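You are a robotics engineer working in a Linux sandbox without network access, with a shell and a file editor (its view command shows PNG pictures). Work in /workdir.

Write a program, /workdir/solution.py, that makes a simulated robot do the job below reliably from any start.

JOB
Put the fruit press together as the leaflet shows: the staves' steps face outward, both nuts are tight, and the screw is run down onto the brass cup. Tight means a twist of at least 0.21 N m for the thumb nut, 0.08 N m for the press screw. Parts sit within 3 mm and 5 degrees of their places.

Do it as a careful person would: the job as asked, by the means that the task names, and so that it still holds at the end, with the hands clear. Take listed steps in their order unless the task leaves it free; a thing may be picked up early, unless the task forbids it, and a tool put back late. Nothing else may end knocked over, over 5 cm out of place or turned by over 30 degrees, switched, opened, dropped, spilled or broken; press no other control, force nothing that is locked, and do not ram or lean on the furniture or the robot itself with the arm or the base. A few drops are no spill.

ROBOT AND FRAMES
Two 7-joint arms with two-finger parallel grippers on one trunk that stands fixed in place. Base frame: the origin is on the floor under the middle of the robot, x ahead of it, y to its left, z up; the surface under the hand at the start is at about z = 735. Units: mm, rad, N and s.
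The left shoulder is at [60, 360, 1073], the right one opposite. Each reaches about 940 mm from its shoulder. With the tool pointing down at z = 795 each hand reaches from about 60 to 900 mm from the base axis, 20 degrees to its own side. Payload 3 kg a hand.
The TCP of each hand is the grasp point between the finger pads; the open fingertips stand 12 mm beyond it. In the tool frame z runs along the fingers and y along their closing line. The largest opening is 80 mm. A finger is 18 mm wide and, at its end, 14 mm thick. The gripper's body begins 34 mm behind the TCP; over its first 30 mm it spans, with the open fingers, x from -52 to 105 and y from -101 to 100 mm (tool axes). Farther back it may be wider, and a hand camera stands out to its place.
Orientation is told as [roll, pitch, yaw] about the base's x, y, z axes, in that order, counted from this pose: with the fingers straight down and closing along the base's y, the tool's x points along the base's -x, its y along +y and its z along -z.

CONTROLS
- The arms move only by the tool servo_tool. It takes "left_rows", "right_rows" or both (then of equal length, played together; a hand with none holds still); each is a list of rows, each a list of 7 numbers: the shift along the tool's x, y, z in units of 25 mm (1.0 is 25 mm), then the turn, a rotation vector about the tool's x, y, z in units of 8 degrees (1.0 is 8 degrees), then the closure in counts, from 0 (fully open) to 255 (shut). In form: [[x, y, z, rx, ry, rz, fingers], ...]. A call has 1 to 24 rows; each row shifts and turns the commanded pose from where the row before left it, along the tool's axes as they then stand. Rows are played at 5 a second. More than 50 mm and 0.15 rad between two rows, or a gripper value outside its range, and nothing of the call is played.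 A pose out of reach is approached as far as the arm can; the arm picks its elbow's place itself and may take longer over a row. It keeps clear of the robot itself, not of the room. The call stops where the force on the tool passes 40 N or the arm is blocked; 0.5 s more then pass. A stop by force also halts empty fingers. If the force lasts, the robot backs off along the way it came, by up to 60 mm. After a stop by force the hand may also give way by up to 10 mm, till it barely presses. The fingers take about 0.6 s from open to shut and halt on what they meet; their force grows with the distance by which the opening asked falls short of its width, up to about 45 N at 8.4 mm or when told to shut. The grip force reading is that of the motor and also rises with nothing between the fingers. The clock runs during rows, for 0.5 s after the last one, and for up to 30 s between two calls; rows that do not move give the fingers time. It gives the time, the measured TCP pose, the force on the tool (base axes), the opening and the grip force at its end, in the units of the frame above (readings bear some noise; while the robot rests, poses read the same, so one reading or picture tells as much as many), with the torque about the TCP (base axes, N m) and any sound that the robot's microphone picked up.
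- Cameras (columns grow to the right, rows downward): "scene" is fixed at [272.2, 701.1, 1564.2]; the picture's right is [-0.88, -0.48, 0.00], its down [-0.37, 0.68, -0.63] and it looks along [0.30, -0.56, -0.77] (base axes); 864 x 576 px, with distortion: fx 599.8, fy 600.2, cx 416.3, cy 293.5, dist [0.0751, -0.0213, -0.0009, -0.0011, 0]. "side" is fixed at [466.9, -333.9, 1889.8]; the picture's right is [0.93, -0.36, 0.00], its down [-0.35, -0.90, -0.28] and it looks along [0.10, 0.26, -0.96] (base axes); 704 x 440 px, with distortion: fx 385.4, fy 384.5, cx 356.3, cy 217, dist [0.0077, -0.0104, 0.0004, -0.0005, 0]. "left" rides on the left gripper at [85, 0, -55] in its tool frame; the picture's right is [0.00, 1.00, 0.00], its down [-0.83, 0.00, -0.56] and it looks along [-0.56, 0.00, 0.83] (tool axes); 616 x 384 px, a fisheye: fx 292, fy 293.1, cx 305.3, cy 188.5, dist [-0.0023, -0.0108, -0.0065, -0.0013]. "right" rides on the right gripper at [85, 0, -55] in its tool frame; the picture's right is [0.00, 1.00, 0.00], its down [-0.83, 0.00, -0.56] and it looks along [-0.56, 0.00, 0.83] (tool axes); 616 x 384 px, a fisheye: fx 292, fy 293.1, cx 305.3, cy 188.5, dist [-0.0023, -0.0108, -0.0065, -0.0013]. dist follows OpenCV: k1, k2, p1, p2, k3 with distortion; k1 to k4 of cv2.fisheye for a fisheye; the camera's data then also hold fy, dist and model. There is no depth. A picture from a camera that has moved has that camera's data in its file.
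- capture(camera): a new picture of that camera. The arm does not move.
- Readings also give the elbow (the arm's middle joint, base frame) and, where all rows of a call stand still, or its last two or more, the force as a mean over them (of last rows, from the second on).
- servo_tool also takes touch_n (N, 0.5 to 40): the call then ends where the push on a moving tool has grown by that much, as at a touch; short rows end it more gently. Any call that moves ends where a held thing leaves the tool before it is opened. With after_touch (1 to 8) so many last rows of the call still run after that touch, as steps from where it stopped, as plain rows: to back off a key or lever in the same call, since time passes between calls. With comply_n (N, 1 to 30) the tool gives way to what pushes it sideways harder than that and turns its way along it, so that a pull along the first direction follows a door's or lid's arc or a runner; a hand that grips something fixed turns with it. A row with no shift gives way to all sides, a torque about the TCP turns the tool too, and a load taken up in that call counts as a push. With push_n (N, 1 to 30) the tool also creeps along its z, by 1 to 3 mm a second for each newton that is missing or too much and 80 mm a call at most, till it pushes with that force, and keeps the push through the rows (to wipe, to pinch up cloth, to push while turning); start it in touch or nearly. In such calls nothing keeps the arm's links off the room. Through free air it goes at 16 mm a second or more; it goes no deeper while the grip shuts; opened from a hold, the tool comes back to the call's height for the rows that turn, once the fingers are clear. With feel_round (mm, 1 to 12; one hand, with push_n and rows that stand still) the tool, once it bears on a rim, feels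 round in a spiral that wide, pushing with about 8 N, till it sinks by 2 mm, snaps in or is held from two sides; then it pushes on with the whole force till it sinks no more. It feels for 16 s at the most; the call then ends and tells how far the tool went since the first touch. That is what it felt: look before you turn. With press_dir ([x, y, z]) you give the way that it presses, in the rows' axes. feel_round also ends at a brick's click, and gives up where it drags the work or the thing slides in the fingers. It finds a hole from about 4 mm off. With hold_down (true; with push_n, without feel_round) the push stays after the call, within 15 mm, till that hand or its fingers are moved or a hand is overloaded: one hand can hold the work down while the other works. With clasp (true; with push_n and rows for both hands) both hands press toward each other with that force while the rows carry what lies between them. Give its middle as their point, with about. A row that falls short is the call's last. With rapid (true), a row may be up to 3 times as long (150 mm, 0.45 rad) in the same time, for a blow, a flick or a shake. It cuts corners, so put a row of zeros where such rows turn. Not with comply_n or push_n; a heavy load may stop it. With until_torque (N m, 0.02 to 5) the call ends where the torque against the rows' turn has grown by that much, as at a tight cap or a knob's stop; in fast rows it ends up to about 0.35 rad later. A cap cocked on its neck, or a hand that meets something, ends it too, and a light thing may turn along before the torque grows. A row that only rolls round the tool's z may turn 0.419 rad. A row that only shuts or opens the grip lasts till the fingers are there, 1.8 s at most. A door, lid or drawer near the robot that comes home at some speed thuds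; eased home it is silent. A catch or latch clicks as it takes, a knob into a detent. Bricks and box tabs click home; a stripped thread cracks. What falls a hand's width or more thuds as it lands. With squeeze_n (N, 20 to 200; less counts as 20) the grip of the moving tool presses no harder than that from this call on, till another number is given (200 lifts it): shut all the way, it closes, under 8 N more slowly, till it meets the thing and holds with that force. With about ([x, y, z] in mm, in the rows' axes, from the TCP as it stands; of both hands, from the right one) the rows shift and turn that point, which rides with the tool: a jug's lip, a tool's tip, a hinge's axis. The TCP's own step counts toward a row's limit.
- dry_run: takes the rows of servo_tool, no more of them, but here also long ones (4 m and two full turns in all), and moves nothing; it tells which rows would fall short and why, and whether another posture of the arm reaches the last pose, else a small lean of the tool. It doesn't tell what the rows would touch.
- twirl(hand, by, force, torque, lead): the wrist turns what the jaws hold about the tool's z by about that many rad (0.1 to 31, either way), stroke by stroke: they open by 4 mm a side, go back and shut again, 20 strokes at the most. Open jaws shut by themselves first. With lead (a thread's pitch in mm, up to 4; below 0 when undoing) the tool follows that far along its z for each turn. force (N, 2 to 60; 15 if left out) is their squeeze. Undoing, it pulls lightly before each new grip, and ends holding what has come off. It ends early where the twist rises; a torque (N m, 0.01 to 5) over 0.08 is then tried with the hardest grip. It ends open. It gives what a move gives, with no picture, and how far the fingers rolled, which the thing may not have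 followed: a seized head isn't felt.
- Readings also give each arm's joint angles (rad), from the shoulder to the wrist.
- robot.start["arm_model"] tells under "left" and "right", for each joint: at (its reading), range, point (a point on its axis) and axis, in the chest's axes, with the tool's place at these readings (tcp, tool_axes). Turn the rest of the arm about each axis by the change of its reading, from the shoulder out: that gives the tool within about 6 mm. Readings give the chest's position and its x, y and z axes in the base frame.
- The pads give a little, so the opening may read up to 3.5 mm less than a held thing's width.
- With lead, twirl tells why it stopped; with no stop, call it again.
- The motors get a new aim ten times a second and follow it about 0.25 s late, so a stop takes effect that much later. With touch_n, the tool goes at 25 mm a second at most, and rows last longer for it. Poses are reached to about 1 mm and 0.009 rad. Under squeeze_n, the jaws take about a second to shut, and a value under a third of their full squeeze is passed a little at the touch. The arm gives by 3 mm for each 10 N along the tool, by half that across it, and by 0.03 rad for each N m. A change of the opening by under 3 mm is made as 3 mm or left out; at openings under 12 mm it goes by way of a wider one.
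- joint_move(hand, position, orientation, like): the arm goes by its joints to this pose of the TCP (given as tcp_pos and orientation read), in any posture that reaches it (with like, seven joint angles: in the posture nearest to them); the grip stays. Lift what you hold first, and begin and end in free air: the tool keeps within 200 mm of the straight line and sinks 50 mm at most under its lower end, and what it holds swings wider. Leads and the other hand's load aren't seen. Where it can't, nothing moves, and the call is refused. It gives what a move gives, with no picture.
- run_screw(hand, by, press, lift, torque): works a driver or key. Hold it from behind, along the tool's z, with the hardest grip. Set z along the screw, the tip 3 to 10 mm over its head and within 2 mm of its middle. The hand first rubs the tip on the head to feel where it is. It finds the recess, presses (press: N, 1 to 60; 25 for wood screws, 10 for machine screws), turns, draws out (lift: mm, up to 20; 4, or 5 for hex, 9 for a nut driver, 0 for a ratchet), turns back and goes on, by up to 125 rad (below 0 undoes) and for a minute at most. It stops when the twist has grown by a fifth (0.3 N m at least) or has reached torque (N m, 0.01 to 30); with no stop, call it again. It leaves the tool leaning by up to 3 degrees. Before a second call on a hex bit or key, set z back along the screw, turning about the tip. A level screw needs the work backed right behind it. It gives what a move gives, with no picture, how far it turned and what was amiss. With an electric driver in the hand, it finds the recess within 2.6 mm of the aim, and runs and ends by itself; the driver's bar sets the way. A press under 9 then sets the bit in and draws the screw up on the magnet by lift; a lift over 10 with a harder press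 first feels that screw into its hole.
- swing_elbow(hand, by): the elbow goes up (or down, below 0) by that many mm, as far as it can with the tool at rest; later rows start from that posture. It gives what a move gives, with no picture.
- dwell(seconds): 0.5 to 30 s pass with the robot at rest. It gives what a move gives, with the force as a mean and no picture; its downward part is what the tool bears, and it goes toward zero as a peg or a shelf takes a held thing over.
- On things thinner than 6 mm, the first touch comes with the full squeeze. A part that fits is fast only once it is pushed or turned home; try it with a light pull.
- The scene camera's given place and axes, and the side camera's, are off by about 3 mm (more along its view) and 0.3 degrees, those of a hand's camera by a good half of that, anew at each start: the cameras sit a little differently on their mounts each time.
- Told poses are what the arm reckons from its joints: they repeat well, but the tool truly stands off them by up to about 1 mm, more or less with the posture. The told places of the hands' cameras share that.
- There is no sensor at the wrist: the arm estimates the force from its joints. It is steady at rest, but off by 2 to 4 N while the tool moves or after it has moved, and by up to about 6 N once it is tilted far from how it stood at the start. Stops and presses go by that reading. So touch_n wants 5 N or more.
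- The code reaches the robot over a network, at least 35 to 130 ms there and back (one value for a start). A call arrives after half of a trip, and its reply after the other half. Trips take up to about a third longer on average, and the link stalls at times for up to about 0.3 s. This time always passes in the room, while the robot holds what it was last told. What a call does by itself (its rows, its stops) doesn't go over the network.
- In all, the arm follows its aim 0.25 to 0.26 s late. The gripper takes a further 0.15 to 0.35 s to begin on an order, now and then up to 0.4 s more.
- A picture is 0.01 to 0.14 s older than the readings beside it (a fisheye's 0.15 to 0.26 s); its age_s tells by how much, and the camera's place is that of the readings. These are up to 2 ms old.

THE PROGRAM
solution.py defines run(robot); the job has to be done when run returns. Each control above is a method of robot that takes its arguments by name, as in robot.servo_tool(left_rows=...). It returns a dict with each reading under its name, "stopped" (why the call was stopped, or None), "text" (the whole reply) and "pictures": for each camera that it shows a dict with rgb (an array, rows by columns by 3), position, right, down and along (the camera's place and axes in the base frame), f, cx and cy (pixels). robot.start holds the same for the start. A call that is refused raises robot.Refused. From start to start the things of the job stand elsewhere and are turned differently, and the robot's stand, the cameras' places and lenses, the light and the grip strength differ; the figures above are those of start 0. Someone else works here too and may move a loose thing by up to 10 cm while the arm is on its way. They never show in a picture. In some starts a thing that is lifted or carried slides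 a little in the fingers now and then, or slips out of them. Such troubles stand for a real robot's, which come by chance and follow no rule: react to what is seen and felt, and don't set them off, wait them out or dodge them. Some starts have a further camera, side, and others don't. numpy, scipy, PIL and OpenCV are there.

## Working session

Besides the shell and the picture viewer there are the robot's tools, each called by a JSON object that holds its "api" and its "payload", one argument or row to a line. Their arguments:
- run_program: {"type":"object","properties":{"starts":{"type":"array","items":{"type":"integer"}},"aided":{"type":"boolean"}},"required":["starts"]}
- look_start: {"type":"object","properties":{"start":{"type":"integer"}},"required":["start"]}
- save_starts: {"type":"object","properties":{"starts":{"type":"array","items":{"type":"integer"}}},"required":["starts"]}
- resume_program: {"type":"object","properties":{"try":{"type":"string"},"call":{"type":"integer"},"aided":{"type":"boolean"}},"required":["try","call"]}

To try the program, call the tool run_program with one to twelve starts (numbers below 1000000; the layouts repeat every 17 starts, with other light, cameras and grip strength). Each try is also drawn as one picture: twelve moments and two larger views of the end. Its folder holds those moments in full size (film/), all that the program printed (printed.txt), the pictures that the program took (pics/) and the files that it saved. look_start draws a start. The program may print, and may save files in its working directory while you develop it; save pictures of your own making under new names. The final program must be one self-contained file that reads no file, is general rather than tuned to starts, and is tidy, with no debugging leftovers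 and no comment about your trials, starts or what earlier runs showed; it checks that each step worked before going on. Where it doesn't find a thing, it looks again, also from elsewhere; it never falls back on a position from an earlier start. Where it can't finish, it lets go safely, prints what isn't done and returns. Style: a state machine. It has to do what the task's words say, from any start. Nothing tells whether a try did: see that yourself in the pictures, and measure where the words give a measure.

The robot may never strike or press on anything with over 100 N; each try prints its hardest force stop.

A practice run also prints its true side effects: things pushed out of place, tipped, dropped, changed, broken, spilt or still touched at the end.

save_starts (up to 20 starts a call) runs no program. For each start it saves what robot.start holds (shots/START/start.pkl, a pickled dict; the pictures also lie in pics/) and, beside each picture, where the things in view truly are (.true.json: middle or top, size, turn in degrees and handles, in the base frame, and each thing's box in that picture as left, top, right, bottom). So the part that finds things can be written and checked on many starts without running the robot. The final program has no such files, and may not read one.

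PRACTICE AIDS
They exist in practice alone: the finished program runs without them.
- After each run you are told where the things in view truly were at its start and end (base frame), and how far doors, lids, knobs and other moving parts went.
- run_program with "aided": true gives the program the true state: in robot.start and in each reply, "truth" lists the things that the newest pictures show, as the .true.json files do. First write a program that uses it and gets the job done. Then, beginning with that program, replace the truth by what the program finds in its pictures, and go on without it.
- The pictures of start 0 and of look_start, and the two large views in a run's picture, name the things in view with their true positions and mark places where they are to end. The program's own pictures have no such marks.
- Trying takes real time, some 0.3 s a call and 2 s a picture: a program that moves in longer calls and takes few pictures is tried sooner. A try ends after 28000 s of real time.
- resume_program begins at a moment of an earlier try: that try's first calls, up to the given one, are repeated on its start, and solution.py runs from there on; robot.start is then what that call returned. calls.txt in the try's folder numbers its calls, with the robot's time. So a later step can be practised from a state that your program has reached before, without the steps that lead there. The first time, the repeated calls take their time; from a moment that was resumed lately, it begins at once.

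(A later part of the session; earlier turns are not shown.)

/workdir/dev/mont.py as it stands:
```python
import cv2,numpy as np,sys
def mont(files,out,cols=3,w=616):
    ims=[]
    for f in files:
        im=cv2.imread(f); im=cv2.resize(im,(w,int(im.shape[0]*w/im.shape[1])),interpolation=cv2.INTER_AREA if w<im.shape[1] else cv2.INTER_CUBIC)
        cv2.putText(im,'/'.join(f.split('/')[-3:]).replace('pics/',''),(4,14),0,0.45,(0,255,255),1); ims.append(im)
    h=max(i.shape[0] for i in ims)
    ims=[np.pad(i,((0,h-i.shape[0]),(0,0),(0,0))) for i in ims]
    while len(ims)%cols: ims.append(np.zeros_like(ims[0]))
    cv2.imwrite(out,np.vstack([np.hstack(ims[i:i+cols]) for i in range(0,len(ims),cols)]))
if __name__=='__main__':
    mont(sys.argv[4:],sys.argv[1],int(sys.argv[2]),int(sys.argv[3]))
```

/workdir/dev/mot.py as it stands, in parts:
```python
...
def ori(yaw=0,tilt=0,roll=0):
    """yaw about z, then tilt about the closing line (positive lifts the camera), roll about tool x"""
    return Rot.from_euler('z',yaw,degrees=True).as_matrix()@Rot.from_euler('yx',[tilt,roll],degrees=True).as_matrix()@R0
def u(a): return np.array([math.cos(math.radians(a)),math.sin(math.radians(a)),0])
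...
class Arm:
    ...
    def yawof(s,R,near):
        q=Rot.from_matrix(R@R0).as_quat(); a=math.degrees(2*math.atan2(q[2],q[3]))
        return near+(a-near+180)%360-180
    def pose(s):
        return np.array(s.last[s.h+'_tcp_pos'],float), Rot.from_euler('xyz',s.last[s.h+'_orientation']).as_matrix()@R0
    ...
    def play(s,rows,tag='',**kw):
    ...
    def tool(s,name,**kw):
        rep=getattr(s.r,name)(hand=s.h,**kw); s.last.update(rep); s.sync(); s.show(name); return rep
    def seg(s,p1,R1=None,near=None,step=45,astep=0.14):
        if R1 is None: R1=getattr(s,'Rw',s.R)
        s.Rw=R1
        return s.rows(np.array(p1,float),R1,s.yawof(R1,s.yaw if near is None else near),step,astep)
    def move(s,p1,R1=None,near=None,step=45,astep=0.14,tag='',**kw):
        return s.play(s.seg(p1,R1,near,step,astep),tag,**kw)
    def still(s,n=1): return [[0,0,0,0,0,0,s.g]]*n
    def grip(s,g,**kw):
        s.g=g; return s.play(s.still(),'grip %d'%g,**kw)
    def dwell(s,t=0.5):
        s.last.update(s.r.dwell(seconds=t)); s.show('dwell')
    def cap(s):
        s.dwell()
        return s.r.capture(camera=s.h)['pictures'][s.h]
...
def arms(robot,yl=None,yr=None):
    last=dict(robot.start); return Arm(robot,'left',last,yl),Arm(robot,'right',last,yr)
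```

View /workdir/out/a.png

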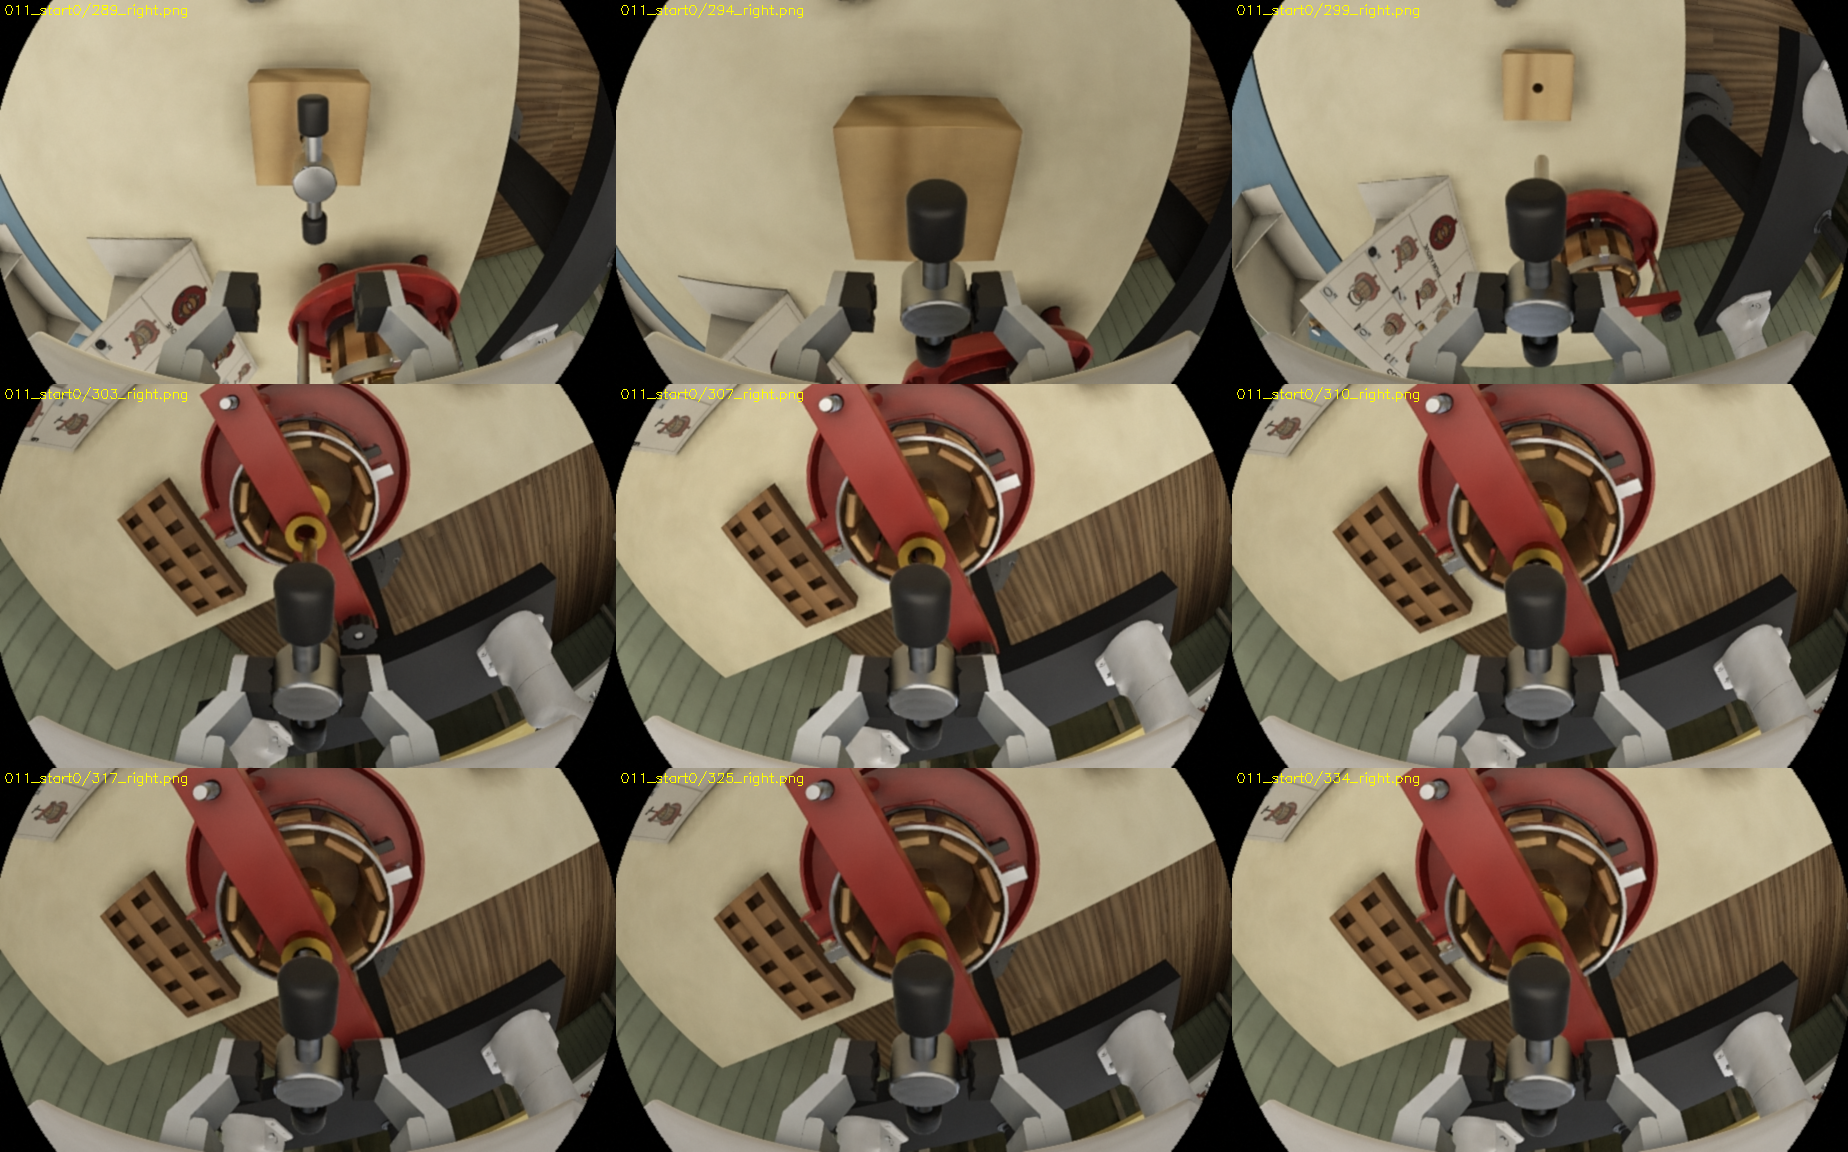

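```bash
cd /workdir; cat dev/cam.py dev/mot.py > solution.py; cat >> solution.py <<'EOF'
B=np.array([580.5,-122.2,0]); by=-3.5
def roll(R,deg,n,dz=0):
    return R.seg(R.p+Z*dz,Rot.from_euler('z',-deg,degrees=True).as_matrix()@R.R,R.yaw-deg,astep=math.radians(abs(deg))/n*1.031)
def run(robot):
    L,R=arms(robot)
    for t in (0.45,0.6,0.8):
        rep=R.tool('twirl',by=3,lead=1.25,torque=t)
    R.grip(110); R.move(R.p+Z*100)
    p=np.array([641.2,-397.2,846.]); y=83
    R.g=140
    R.move(p+Z*200,ori(y),y,tag=None); R.move(p+Z*25,tag=None); R.dwell(); R.move(p,step=10,touch_n=8); R.grip(255); R.move(p+Z*60,step=10,tag=None); R.move(p+Z*230,tag=None)
    y=150
    R.move(B+Z*1076,ori(y),y); R.move(B+Z*1040); R.dwell();  R.move(B+Z*1000,step=3,touch_n=5)
    for i in range(30):
        rep=R.play(roll(R,180,12),'turn %d'%i,push_n=4,until_torque=0.35); z=R.p[2]
        if rep['stopped']: break
        R.g=150; R.play(R.still(1),tag=None)
        R.play(R.seg(B+Z*(z+22))+roll(R,-180,9),tag=None); R.move(B+Z*z,ori(y),y,step=11,touch_n=8,tag=None); R.g=255; R.play(R.still(1),tag=None)
    R.cap()
    for d in (3,)*8+(-4,)*10+(4,)*10:
        R.play(roll(R,d,1)+R.still(2),tag=None); print(d,round(R.yawof(R.pose()[1],R.yaw),2),R.last['right_ft_torque'][2],[l for l in R.last['text'].split('\n') if 'sound' in l])
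    R.grip(150); R.move(R.p+Z*60); R.cap()
EOF
```

```text
(no output)
```

{"api": "resume_program", "payload": {
  "try": "010_start0",
  "call": 219,
  "aided": true
}}

```text
start 0: the program ran to its end; ended at 826 s after 101 calls; force stops 0; side effects: none; picture: runs/012_start0/film.png
truly, at the start (base frame, mm): press base middle [581.0, -112.0, 837.0], turned 177.0 degrees; stave middle [487.0, 129.0, 793.0], turned -93.0 degrees; stave middle [485.0, 78.0, 793.0], turned -93.0 degrees; stave middle [529.0, 127.0, 793.0], turned -93.0 degrees; stave middle [527.0, 76.0, 793.0], turned -93.0 degrees; stave middle [571.0, 125.0, 793.0], turned -93.0 degrees; stave middle [568.0, 74.0, 793.0], turned -93.0 degrees; stave middle [613.0, 123.0, 793.0], turned -93.0 degrees; stave middle [610.0, 72.0, 793.0], turned -93.0 degrees; stave middle [655.0, 121.0, 793.0], turned -93.0 degrees; stave middle [652.0, 69.0, 793.0], turned -93.0 degrees; wide hoop middle [578.0, 395.0, 743.0], turned 106.0 degrees; narrow hoop middle [853.0, 285.0, 743.0], turned 122.0 degrees; pressing plate middle [505.0, -325.0, 771.0], turned -95.0 degrees; thrust cup middle [610.0, -289.0, 743.0], turned -116.0 degrees; press beam middle [754.0, -402.0, 748.0], turned -72.0 degrees
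truly, at the end (base frame, mm): press base middle [578.0, -113.0, 837.0], turned 177.0 degrees; stave middle [632.0, -109.0, 830.0], turned 105.0 degrees; stave middle [581.0, -68.0, 830.0], turned 177.0 degrees; stave middle [613.0, -80.0, 830.0], turned 141.0 degrees; stave middle [548.0, -77.0, 830.0], turned -147.0 degrees; stave middle [524.0, -137.0, 830.0], turned -75.0 degrees; stave middle [526.0, -103.0, 830.0], turned -111.0 degrees; stave middle [542.0, -166.0, 830.0], turned -39.0 degrees; stave middle [608.0, -170.0, 830.0], turned 33.0 degrees; stave middle [575.0, -179.0, 830.0], turned -3.0 degrees; stave middle [630.0, -143.0, 830.0], turned 69.0 degrees; wide hoop middle [578.0, -122.0, 806.0], turned -93.0 degrees; narrow hoop middle [577.0, -121.0, 870.0], turned 86.0 degrees; pressing plate middle [576.0, -123.0, 834.0], turned -94.0 degrees; thrust cup middle [577.0, -122.0, 866.0], turned -116.0 degrees; press beam middle [578.0, -123.0, 920.0], turned -3.0 degrees
 [-0.12, 0.06, -0.06] w 23.1 44.9
r turn 1 t 693.7 at [ 577.2 -121.8 1003.5] err [-3.   1.6 -1.7] [ 0.1  0.2 -0.1] F [-11.9, -4.3, 1.9] T [-0.18, 0.01, -0.21] w 23.1 44.6
r turn 2 t 703.4 at [ 577.8 -121.5 1002.4] err [-3.3  2.2 -1.1] [0.  0.5 0. ] F [-12.1, -0.6, 1.3] T [-0.16, 0.1, -0.13] w 23.1 45.7
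r turn 3 t 713.4 at [ 577.7 -121.7 1001.2] err [-3.1  2.  -1.2] [-0.   0.3  0.1] F [-13.0, 1.1, 3.2] T [-0.33, 0.1, -0.05] w 23.1 45.1
r turn 4 t 723.8 at [ 578.3 -122.   999.5] err [-3.1  1.9 -1.3] [-0.3  0.4  0.3] F [-12.2, 1.5, 1.4] T [-0.45, 0.28, -0.17] w 23.1 45.6
r turn 5 t 733.8 at [ 578.  -122.   998.3] err [-3.2  1.7 -1.2] [ 0.   0.3 -0. ] F [-11.7, -1.0, 3.3] T [-0.35, 0.22, -0.22] w 23.1 45.2
r turn 6 t 744.9 at [ 578.4 -121.8  996.6] err [-3.2  2.1 -1.6] [-0.2  0.3 -0. ] F [-12.8, -2.7, 3.0] T [-0.2, 0.24, -0.14] w 23.0 45.0
r turn 7 t 755.1 at [ 578.7 -122.1  995.2] err [-3.2  1.9 -1.5] [-0.1  0.3  0.1] F [-12.2, -1.8, 1.2] T [-0.07, 0.11, -0.01] w 23.0 45.4
r turn 8 t 765.5 at [ 577.9 -122.5  993.7] err [-3.6  1.5 -1.7] [-0.   0.1  0.1] F [-12.9, -1.4, 1.4] T [-0.35, 0.14, -0.23] w 23.0 45.0
r turn 9 t 777.1 at [ 578.5 -122.4  991.8] err [-3.   1.5 -1.7] [0.  0.2 0. ] F [-15.0, -3.1, 2.8] T [-0.23, -0.3, -0.05] w 23.0 45.2
r turn 10 t 787.5 at [ 578.6 -124.2  990.6] err [-3.  -0.4 -1.1] [ 0.   0.3 90.9] F [1.1, 1.2, -0.5] T [-0.15, -0.06, -0.05] w 23.0 44.9
      ['stopped in row 7 (right hand): the torque grew by the amount asked; the commanded pose is now the measured one']
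r dwell t 788.6 at [ 578.6 -124.2  990.6] err [0. 0. 0.] [0. 0. 0.] F [1.9, 1.8, -0.4] T [-0.18, -0.04, -0.01] w 23.0 45.3
3 57.98 0.08 []
3 55.0 0.09 []
3 52.02 0.26 []
3 49.22 0.18 []
3 46.18 0.28 []
3 43.43 0.35 []
3 40.79 0.51 []
3 38.22 0.77 []
-4 40.51 -0.16 []
-4 44.4 -0.18 []
-4 48.53 -0.08 []
-4 52.31 -0.25 []
-4 56.32 -0.27 []
-4 60.68 -0.19 []
-4 64.4 -0.21 []
-4 68.53 -0.03 []
-4 72.59 0.02 []
-4 76.49 0.04 []
4 72.42 0.04 []
4 68.7 0.11 []
4 64.8 0.09 []
4 60.68 -0.01 []
4 56.78 0.06 []
4 52.83 0.05 []
4 48.7 0.17 []
4 44.69 0.1 []
4 40.68 0.18 []
4 37.76 0.54 []
r grip 150 t 823.7 at [ 578.4 -125.4  990.6] err [-0.2 -1.3 -0.1] [-0.1  0.1 -0.3] F [-0.9, 0.7, 0.7] T [-0.28, -0.18, -0.01] w 33.2 0.1
r  t 824.7 at [ 578.3 -125.1 1051. ] err [-0.2 -0.2  0.4] [-0.   0.2 -0.4] F [-0.4, -0.4, -0.9] T [-0.18, 0.02, -0.04] w 33.2 0.1
r dwell t 825.8 at [ 578.4 -125.1 1050.4] err [ 0.  -0.1 -0.5] [-0.1  0.2 -0.3] F [-0.7, -0.5, -0.4] T [-0.16, -0.02, -0.01] w 33.2 0.1
```

```bash
cd /workdir; cut -c1-200 runs/012_start0/printed.txt | grep -v dwell
```

```text
r twirl t 605.8 at [ 483.6 -116.9  940. ] err [0. 0. 0.] [0. 0. 0.] F [2.0, -0.2, 1.1] T [0.01, 0.42, -0.14] w 46.2 0.1
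      ['fingers rolled: 3.002', 'strokes: 3']
r twirl t 632.5 at [ 481.4 -116.1  941.3] err [0. 0. 0.] [0. 0. 0.] F [1.8, -0.2, 0.5] T [-0.21, 0.12, -0.11] w 46.9 0.1
      ['fingers rolled: 3.002', 'strokes: 3']
r twirl t 658.3 at [ 480.2 -115.4  942.3] err [0. 0. 0.] [0. 0. 0.] F [-0.1, 1.2, -0.4] T [-0.37, 0.04, -0.18] w 48.3 0.2
      ['fingers rolled: 3.002', 'strokes: 3']
r grip 110 t 659.6 at [ 480.2 -115.4  942.3] err [0. 0. 0.] [ 0.1 -0.   0. ] F [0.1, 1.5, -0.3] T [-0.39, 0.06, -0.19] w 45.2 0.0
r  t 660.8 at [ 481. -116. 1042.] err [ 0.8 -0.6 -0.3] [ 0.1 -0.   0. ] F [1.7, 0.0, -0.2] T [-0.13, 0.34, -0.02] w 45.2 0.1
r  t 668.3 at [ 641.  -396.6  845.5] err [-0.2  0.6 -0.5] [-0.1 -0.2 -0. ] F [1.2, -0.4, 0.5] T [-0.05, 0.26, -0.04] w 36.2 0.2
r grip 255 t 669.5 at [ 640.9 -396.6  845.6] err [-0.2  0.2 -0.1] [-0.1 -0.  -0. ] F [1.3, -0.4, 0.7] T [-0.06, 0.31, -0.04] w 23.3 45.2
r  t 675.5 at [ 581.1 -121.9 1076. ] err [0.6 0.3 0. ] [ 0.2  0.  -0.2] F [3.4, 0.6, -1.1] T [-0.37, 0.24, -0.04] w 23.3 45.3
r  t 676.2 at [ 580.9 -122.1 1040.8] err [0.4 0.1 0.8] [-0.2 -0.1  0.1] F [2.5, -0.4, -1.3] T [-0.15, 0.13, -0.22] w 23.3 44.8
r  t 680.5 at [ 580.9 -122.5 1007.5] err [ 0.4 -0.3  7.5] [-0.3  0.   0. ] F [0.1, 1.3, 1.1] T [-0.35, -0.05, 0.0] w 23.3 44.7
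      ["stopped in row 13 (right hand): the force on the tool changed by as much as was asked; the commanded pose now lies on the row's line, as far along as the tool got"]
r turn 0 t 683.6 at [ 579.3 -123.9 1005.3] err [-1.6 -1.4 -2.2] [-0.1 -0.1 -0.1] F [-6.2, -2.4, 2.8] T [-0.12, 0.06, -0.06] w 23.1 44.9
r turn 1 t 693.7 at [ 577.2 -121.8 1003.5] err [-3.   1.6 -1.7] [ 0.1  0.2 -0.1] F [-11.9, -4.3, 1.9] T [-0.18, 0.01, -0.21] w 23.1 44.6
r turn 2 t 703.4 at [ 577.8 -121.5 1002.4] err [-3.3  2.2 -1.1] [0.  0.5 0. ] F [-12.1, -0.6, 1.3] T [-0.16, 0.1, -0.13] w 23.1 45.7
r turn 3 t 713.4 at [ 577.7 -121.7 1001.2] err [-3.1  2.  -1.2] [-0.   0.3  0.1] F [-13.0, 1.1, 3.2] T [-0.33, 0.1, -0.05] w 23.1 45.1
r turn 4 t 723.8 at [ 578.3 -122.   999.5] err [-3.1  1.9 -1.3] [-0.3  0.4  0.3] F [-12.2, 1.5, 1.4] T [-0.45, 0.28, -0.17] w 23.1 45.6
r turn 5 t 733.8 at [ 578.  -122.   998.3] err [-3.2  1.7 -1.2] [ 0.   0.3 -0. ] F [-11.7, -1.0, 3.3] T [-0.35, 0.22, -0.22] w 23.1 45.2
r turn 6 t 744.9 at [ 578.4 -121.8  996.6] err [-3.2  2.1 -1.6] [-0.2  0.3 -0. ] F [-12.8, -2.7, 3.0] T [-0.2, 0.24, -0.14] w 23.0 45.0
r turn 7 t 755.1 at [ 578.7 -122.1  995.2] err [-3.2  1.9 -1.5] [-0.1  0.3  0.1] F [-12.2, -1.8, 1.2] T [-0.07, 0.11, -0.01] w 23.0 45.4
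r turn 8 t 765.5 at [ 577.9 -122.5  993.7] err [-3.6  1.5 -1.7] [-0.   0.1  0.1] F [-12.9, -1.4, 1.4] T [-0.35, 0.14, -0.23] w 23.0 45.0
r turn 9 t 777.1 at [ 578.5 -122.4  991.8] err [-3.   1.5 -1.7] [0.  0.2 0. ] F [-15.0, -3.1, 2.8] T [-0.23, -0.3, -0.05] w 23.0 45.2
r turn 10 t 787.5 at [ 578.6 -124.2  990.6] err [-3.  -0.4 -1.1] [ 0.   0.3 90.9] F [1.1, 1.2, -0.5] T [-0.15, -0.06, -0.05] w 23.0 44.9
      ['stopped in row 7 (right hand): the torque grew by the amount asked; the commanded pose is now the measured one']
3 57.98 0.08 []
3 55.0 0.09 []
3 52.02 0.26 []
3 49.22 0.18 []
3 46.18 0.28 []
3 43.43 0.35 []
3 40.79 0.51 []
3 38.22 0.77 []
-4 40.51 -0.16 []
-4 44.4 -0.18 []
-4 48.53 -0.08 []
-4 52.31 -0.25 []
-4 56.32 -0.27 []
-4 60.68 -0.19 []
-4 64.4 -0.21 []
-4 68.53 -0.03 []
-4 72.59 0.02 []
-4 76.49 0.04 []
4 72.42 0.04 []
4 68.7 0.11 []
4 64.8 0.09 []
4 60.68 -0.01 []
4 56.78 0.06 []
4 52.83 0.05 []
4 48.7 0.17 []
4 44.69 0.1 []
4 40.68 0.18 []
4 37.76 0.54 []
r grip 150 t 823.7 at [ 578.4 -125.4  990.6] err [-0.2 -1.3 -0.1] [-0.1  0.1 -0.3] F [-0.9, 0.7, 0.7] T [-0.28, -0.18, -0.01] w 33.2 0.1
r  t 824.7 at [ 578.3 -125.1 1051. ] err [-0.2 -0.2  0.4] [-0.   0.2 -0.4] F [-0.4, -0.4, -0.9] T [-0.18, 0.02, -0.04] w 33.2 0.1
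```

```bash
cd /workdir && python3 dev/mont.py out/a.png 4 480 $(for i in 0 1 2 3 4 5 6 7 8 9 10 11 12 13 14 15 16; do echo shots/$i/pics/000_right.png; done)
```

```text
(no output)
```

View /workdir/out/a.png

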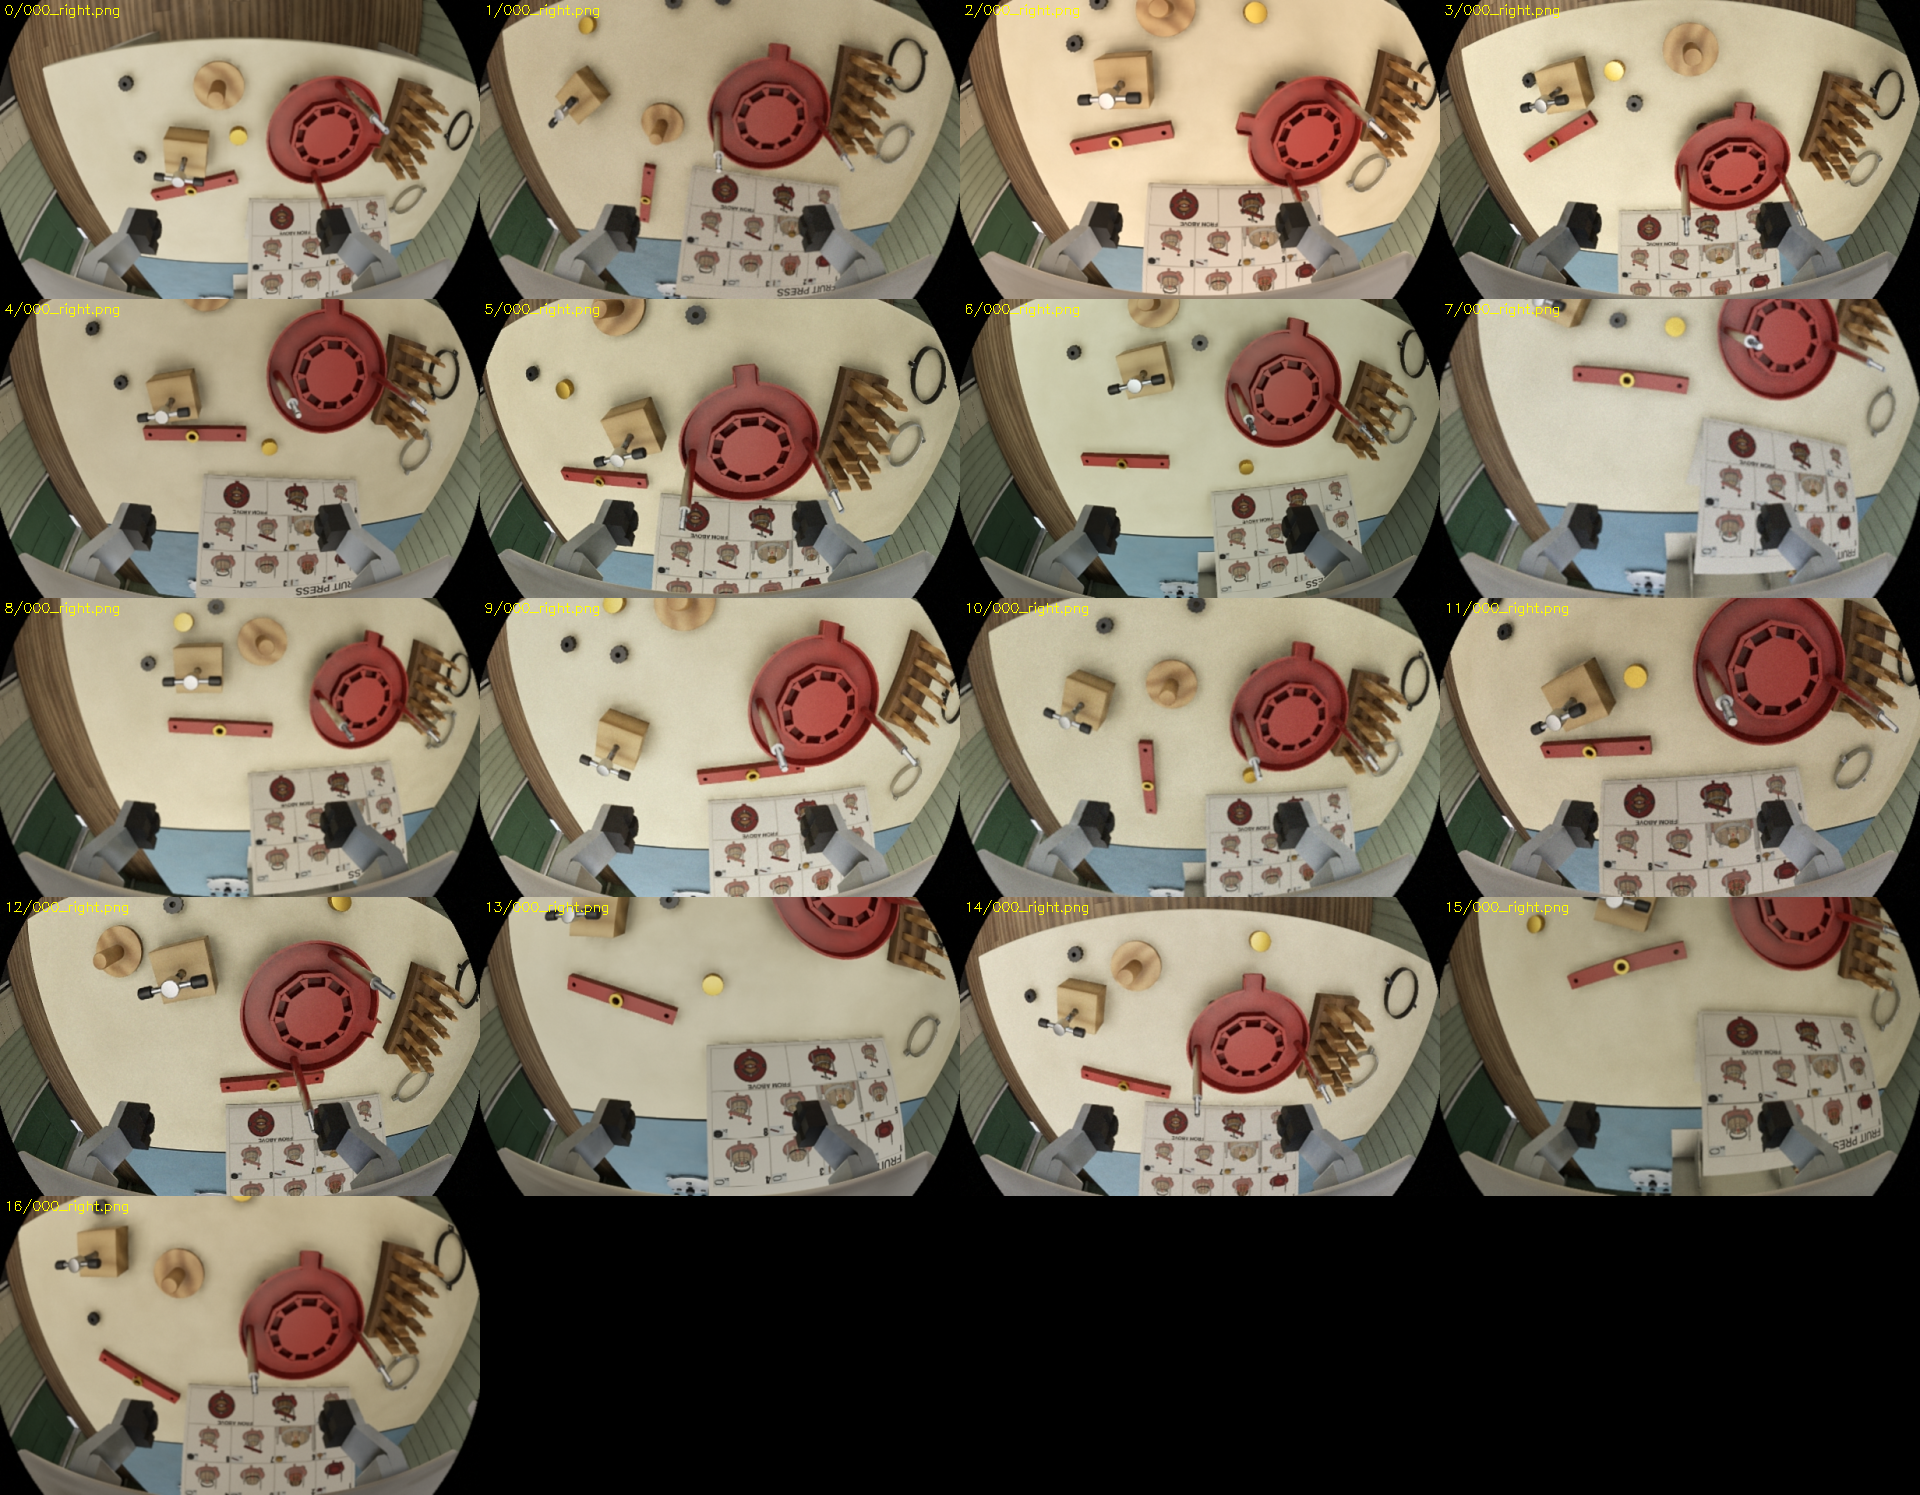

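```bash
cd /workdir && python3 - <<'EOF'
import pickle
st=pickle.load(open('shots/0/start.pkl','rb'))
for h in('left','right'):
    m=st['arm_model'][h]; print(h, m if isinstance(m,dict) else m)
EOF
cat dev/mot.py > solution.py; cat >> solution.py <<'EOF'
import pickle
def both(L,R,a,b):
    ra=L.seg(*a); rb=R.seg(*b); n=max(len(ra),len(rb))+2
    ra+=L.still(n-len(ra)); rb+=R.still(n-len(rb))
    for i in range(0,n,24): L.last.update(L.r.servo_tool(left_rows=ra[i:i+24],right_rows=rb[i:i+24]))
def run(robot):
    L,R=arms(robot); out=[]
    truth=robot.start['truth']
    def cap(A,tag):
        p=robot.capture(camera=A.h)['pictures'][A.h]
        out.append(dict(tag=tag,h=A.h,pic=p,tcp=A.last[A.h+'_tcp_pos'],ori=A.last[A.h+'_orientation'],w=A.last[A.h+'_gripper_width'],q=A.last[A.h+'_joint angles']))
    for x,z,t,yl,yr in [(660,1110,10,430,-150),(440,1130,15,430,-150),(440,1130,15,150,-430),(660,1110,10,150,-430)]:
        both(L,R,([x,yl,z],ori(0,t),0),([x,yr,z],ori(0,t),0)); cap(L,'survey'); cap(R,'survey')
    b=[t for t in (truth['things'] if isinstance(truth,dict) else truth) if t['name']=='press base'][0]
    B=np.array([*b['centre'][:2],798.])-10.5*u(b['yaw']-90)
    both(L,R,([400,560,1130],ori(0),0),([400,-560,1130],ori(0),0))
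    for A,s in((L,1),(R,-1)):
        S=np.array([60,360*s,0]); d=(B-S)*[1,1,0]; az=math.degrees(math.atan2(d[1],d[0]))
        for dy,t,w,back in [(0,0,0,90),(0,-20,0,210),(75,0,100,90),(-75,0,160,90),(-s*150,25,200,0)]:
            A.g=w; Rr=ori(az+dy,t)
            p=B-back*u(az)+Z*190
            if abs(dy)>50 and abs(dy)<100: p=p-60*u(az+dy)
            if abs(dy)>100: p=p-30*u(az)
            A.play(A.seg(p,Rr,az+dy)+A.still(3),tag=''); cap(A,'cal')
        A.g=0; A.move([400,560*s,1130],ori(0),0,tag=None)
    pickle.dump(dict(views=out,truth=truth,B=B),open('data.pkl','wb'))
EOF
```

```text
left {'at': [0.2899, -0.19705, 0.09879, 2.18655, 0.02147, 1.15087, 0.37891], 'range': [[-2.86234, 2.86234], [-1.72788, 1.72788], [-2.86234, 2.86234], [0.10472, 3.03687], [-2.86234, 2.86234], [-0.57596, 3.12414], [-3.64774, 2.07694]], 'point': [[60.0, 360.0, 0.0], [60.0, 360.0, 0.0], [0.7, 377.7, 309.9], [75.5, 346.9, 326.0], [432.1, 203.4, 244.9], [432.1, 203.4, 244.9], [513.9, 170.9, 137.9]], 'axis': [[0.0, 0.0, -1.0], [0.2858, 0.9583, 0.0], [0.1876, -0.056, -0.9806], [0.3771, 0.926, 0.0193], [-0.8488, 0.3371, 0.4073], [0.369, 0.9294, -0.0003], [-0.0004, 0.0004, 1.0]], 'slides': [False, False, False, False, False, False, False], 'tcp': [513.9, 170.8, 37.9], 'tool_axes': [[-1.0, -0.001, -0.0004], [-0.001, 1.0, -0.0004], [0.0004, -0.0004, -1.0]]}
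right {'at': [0.08727, -0.44296, 0.07906, 2.50018, 0.03927, 1.08228, 0.14015], 'range': [[-2.86234, 2.86234], [-1.72788, 1.72788], [-2.86234, 2.86234], [0.10472, 3.03687], [-2.86234, 2.86234], [-0.57596, 3.12414], [-3.64774, 2.07694]], 'point': [[60.0, -360.0, 0.0], [60.0, -360.0, 0.0], [-74.9, -371.8, 285.5], [-1.5, -358.8, 320.8], [372.2, -302.7, 213.8], [372.2, -302.7, 213.8], [459.5, -290.3, 106.9]], 'axis': [[0.0, 0.0, 1.0], [-0.0872, 0.9962, 0.0], [-0.427, -0.0374, 0.9035], [-0.158, 0.9869, -0.0338], [0.8748, 0.124, -0.4683], [-0.1398, 0.9902, 0.0009], [0.0011, 0.0011, -1.0]], 'slides': [False, False, False, False, False, False, False], 'tcp': [459.6, -290.2, 6.9], 'tool_axes': [[-1.0, -0.0001, -0.0011], [-0.0001, 1.0, 0.0011], [0.0011, 0.0011, -1.0]]}
```

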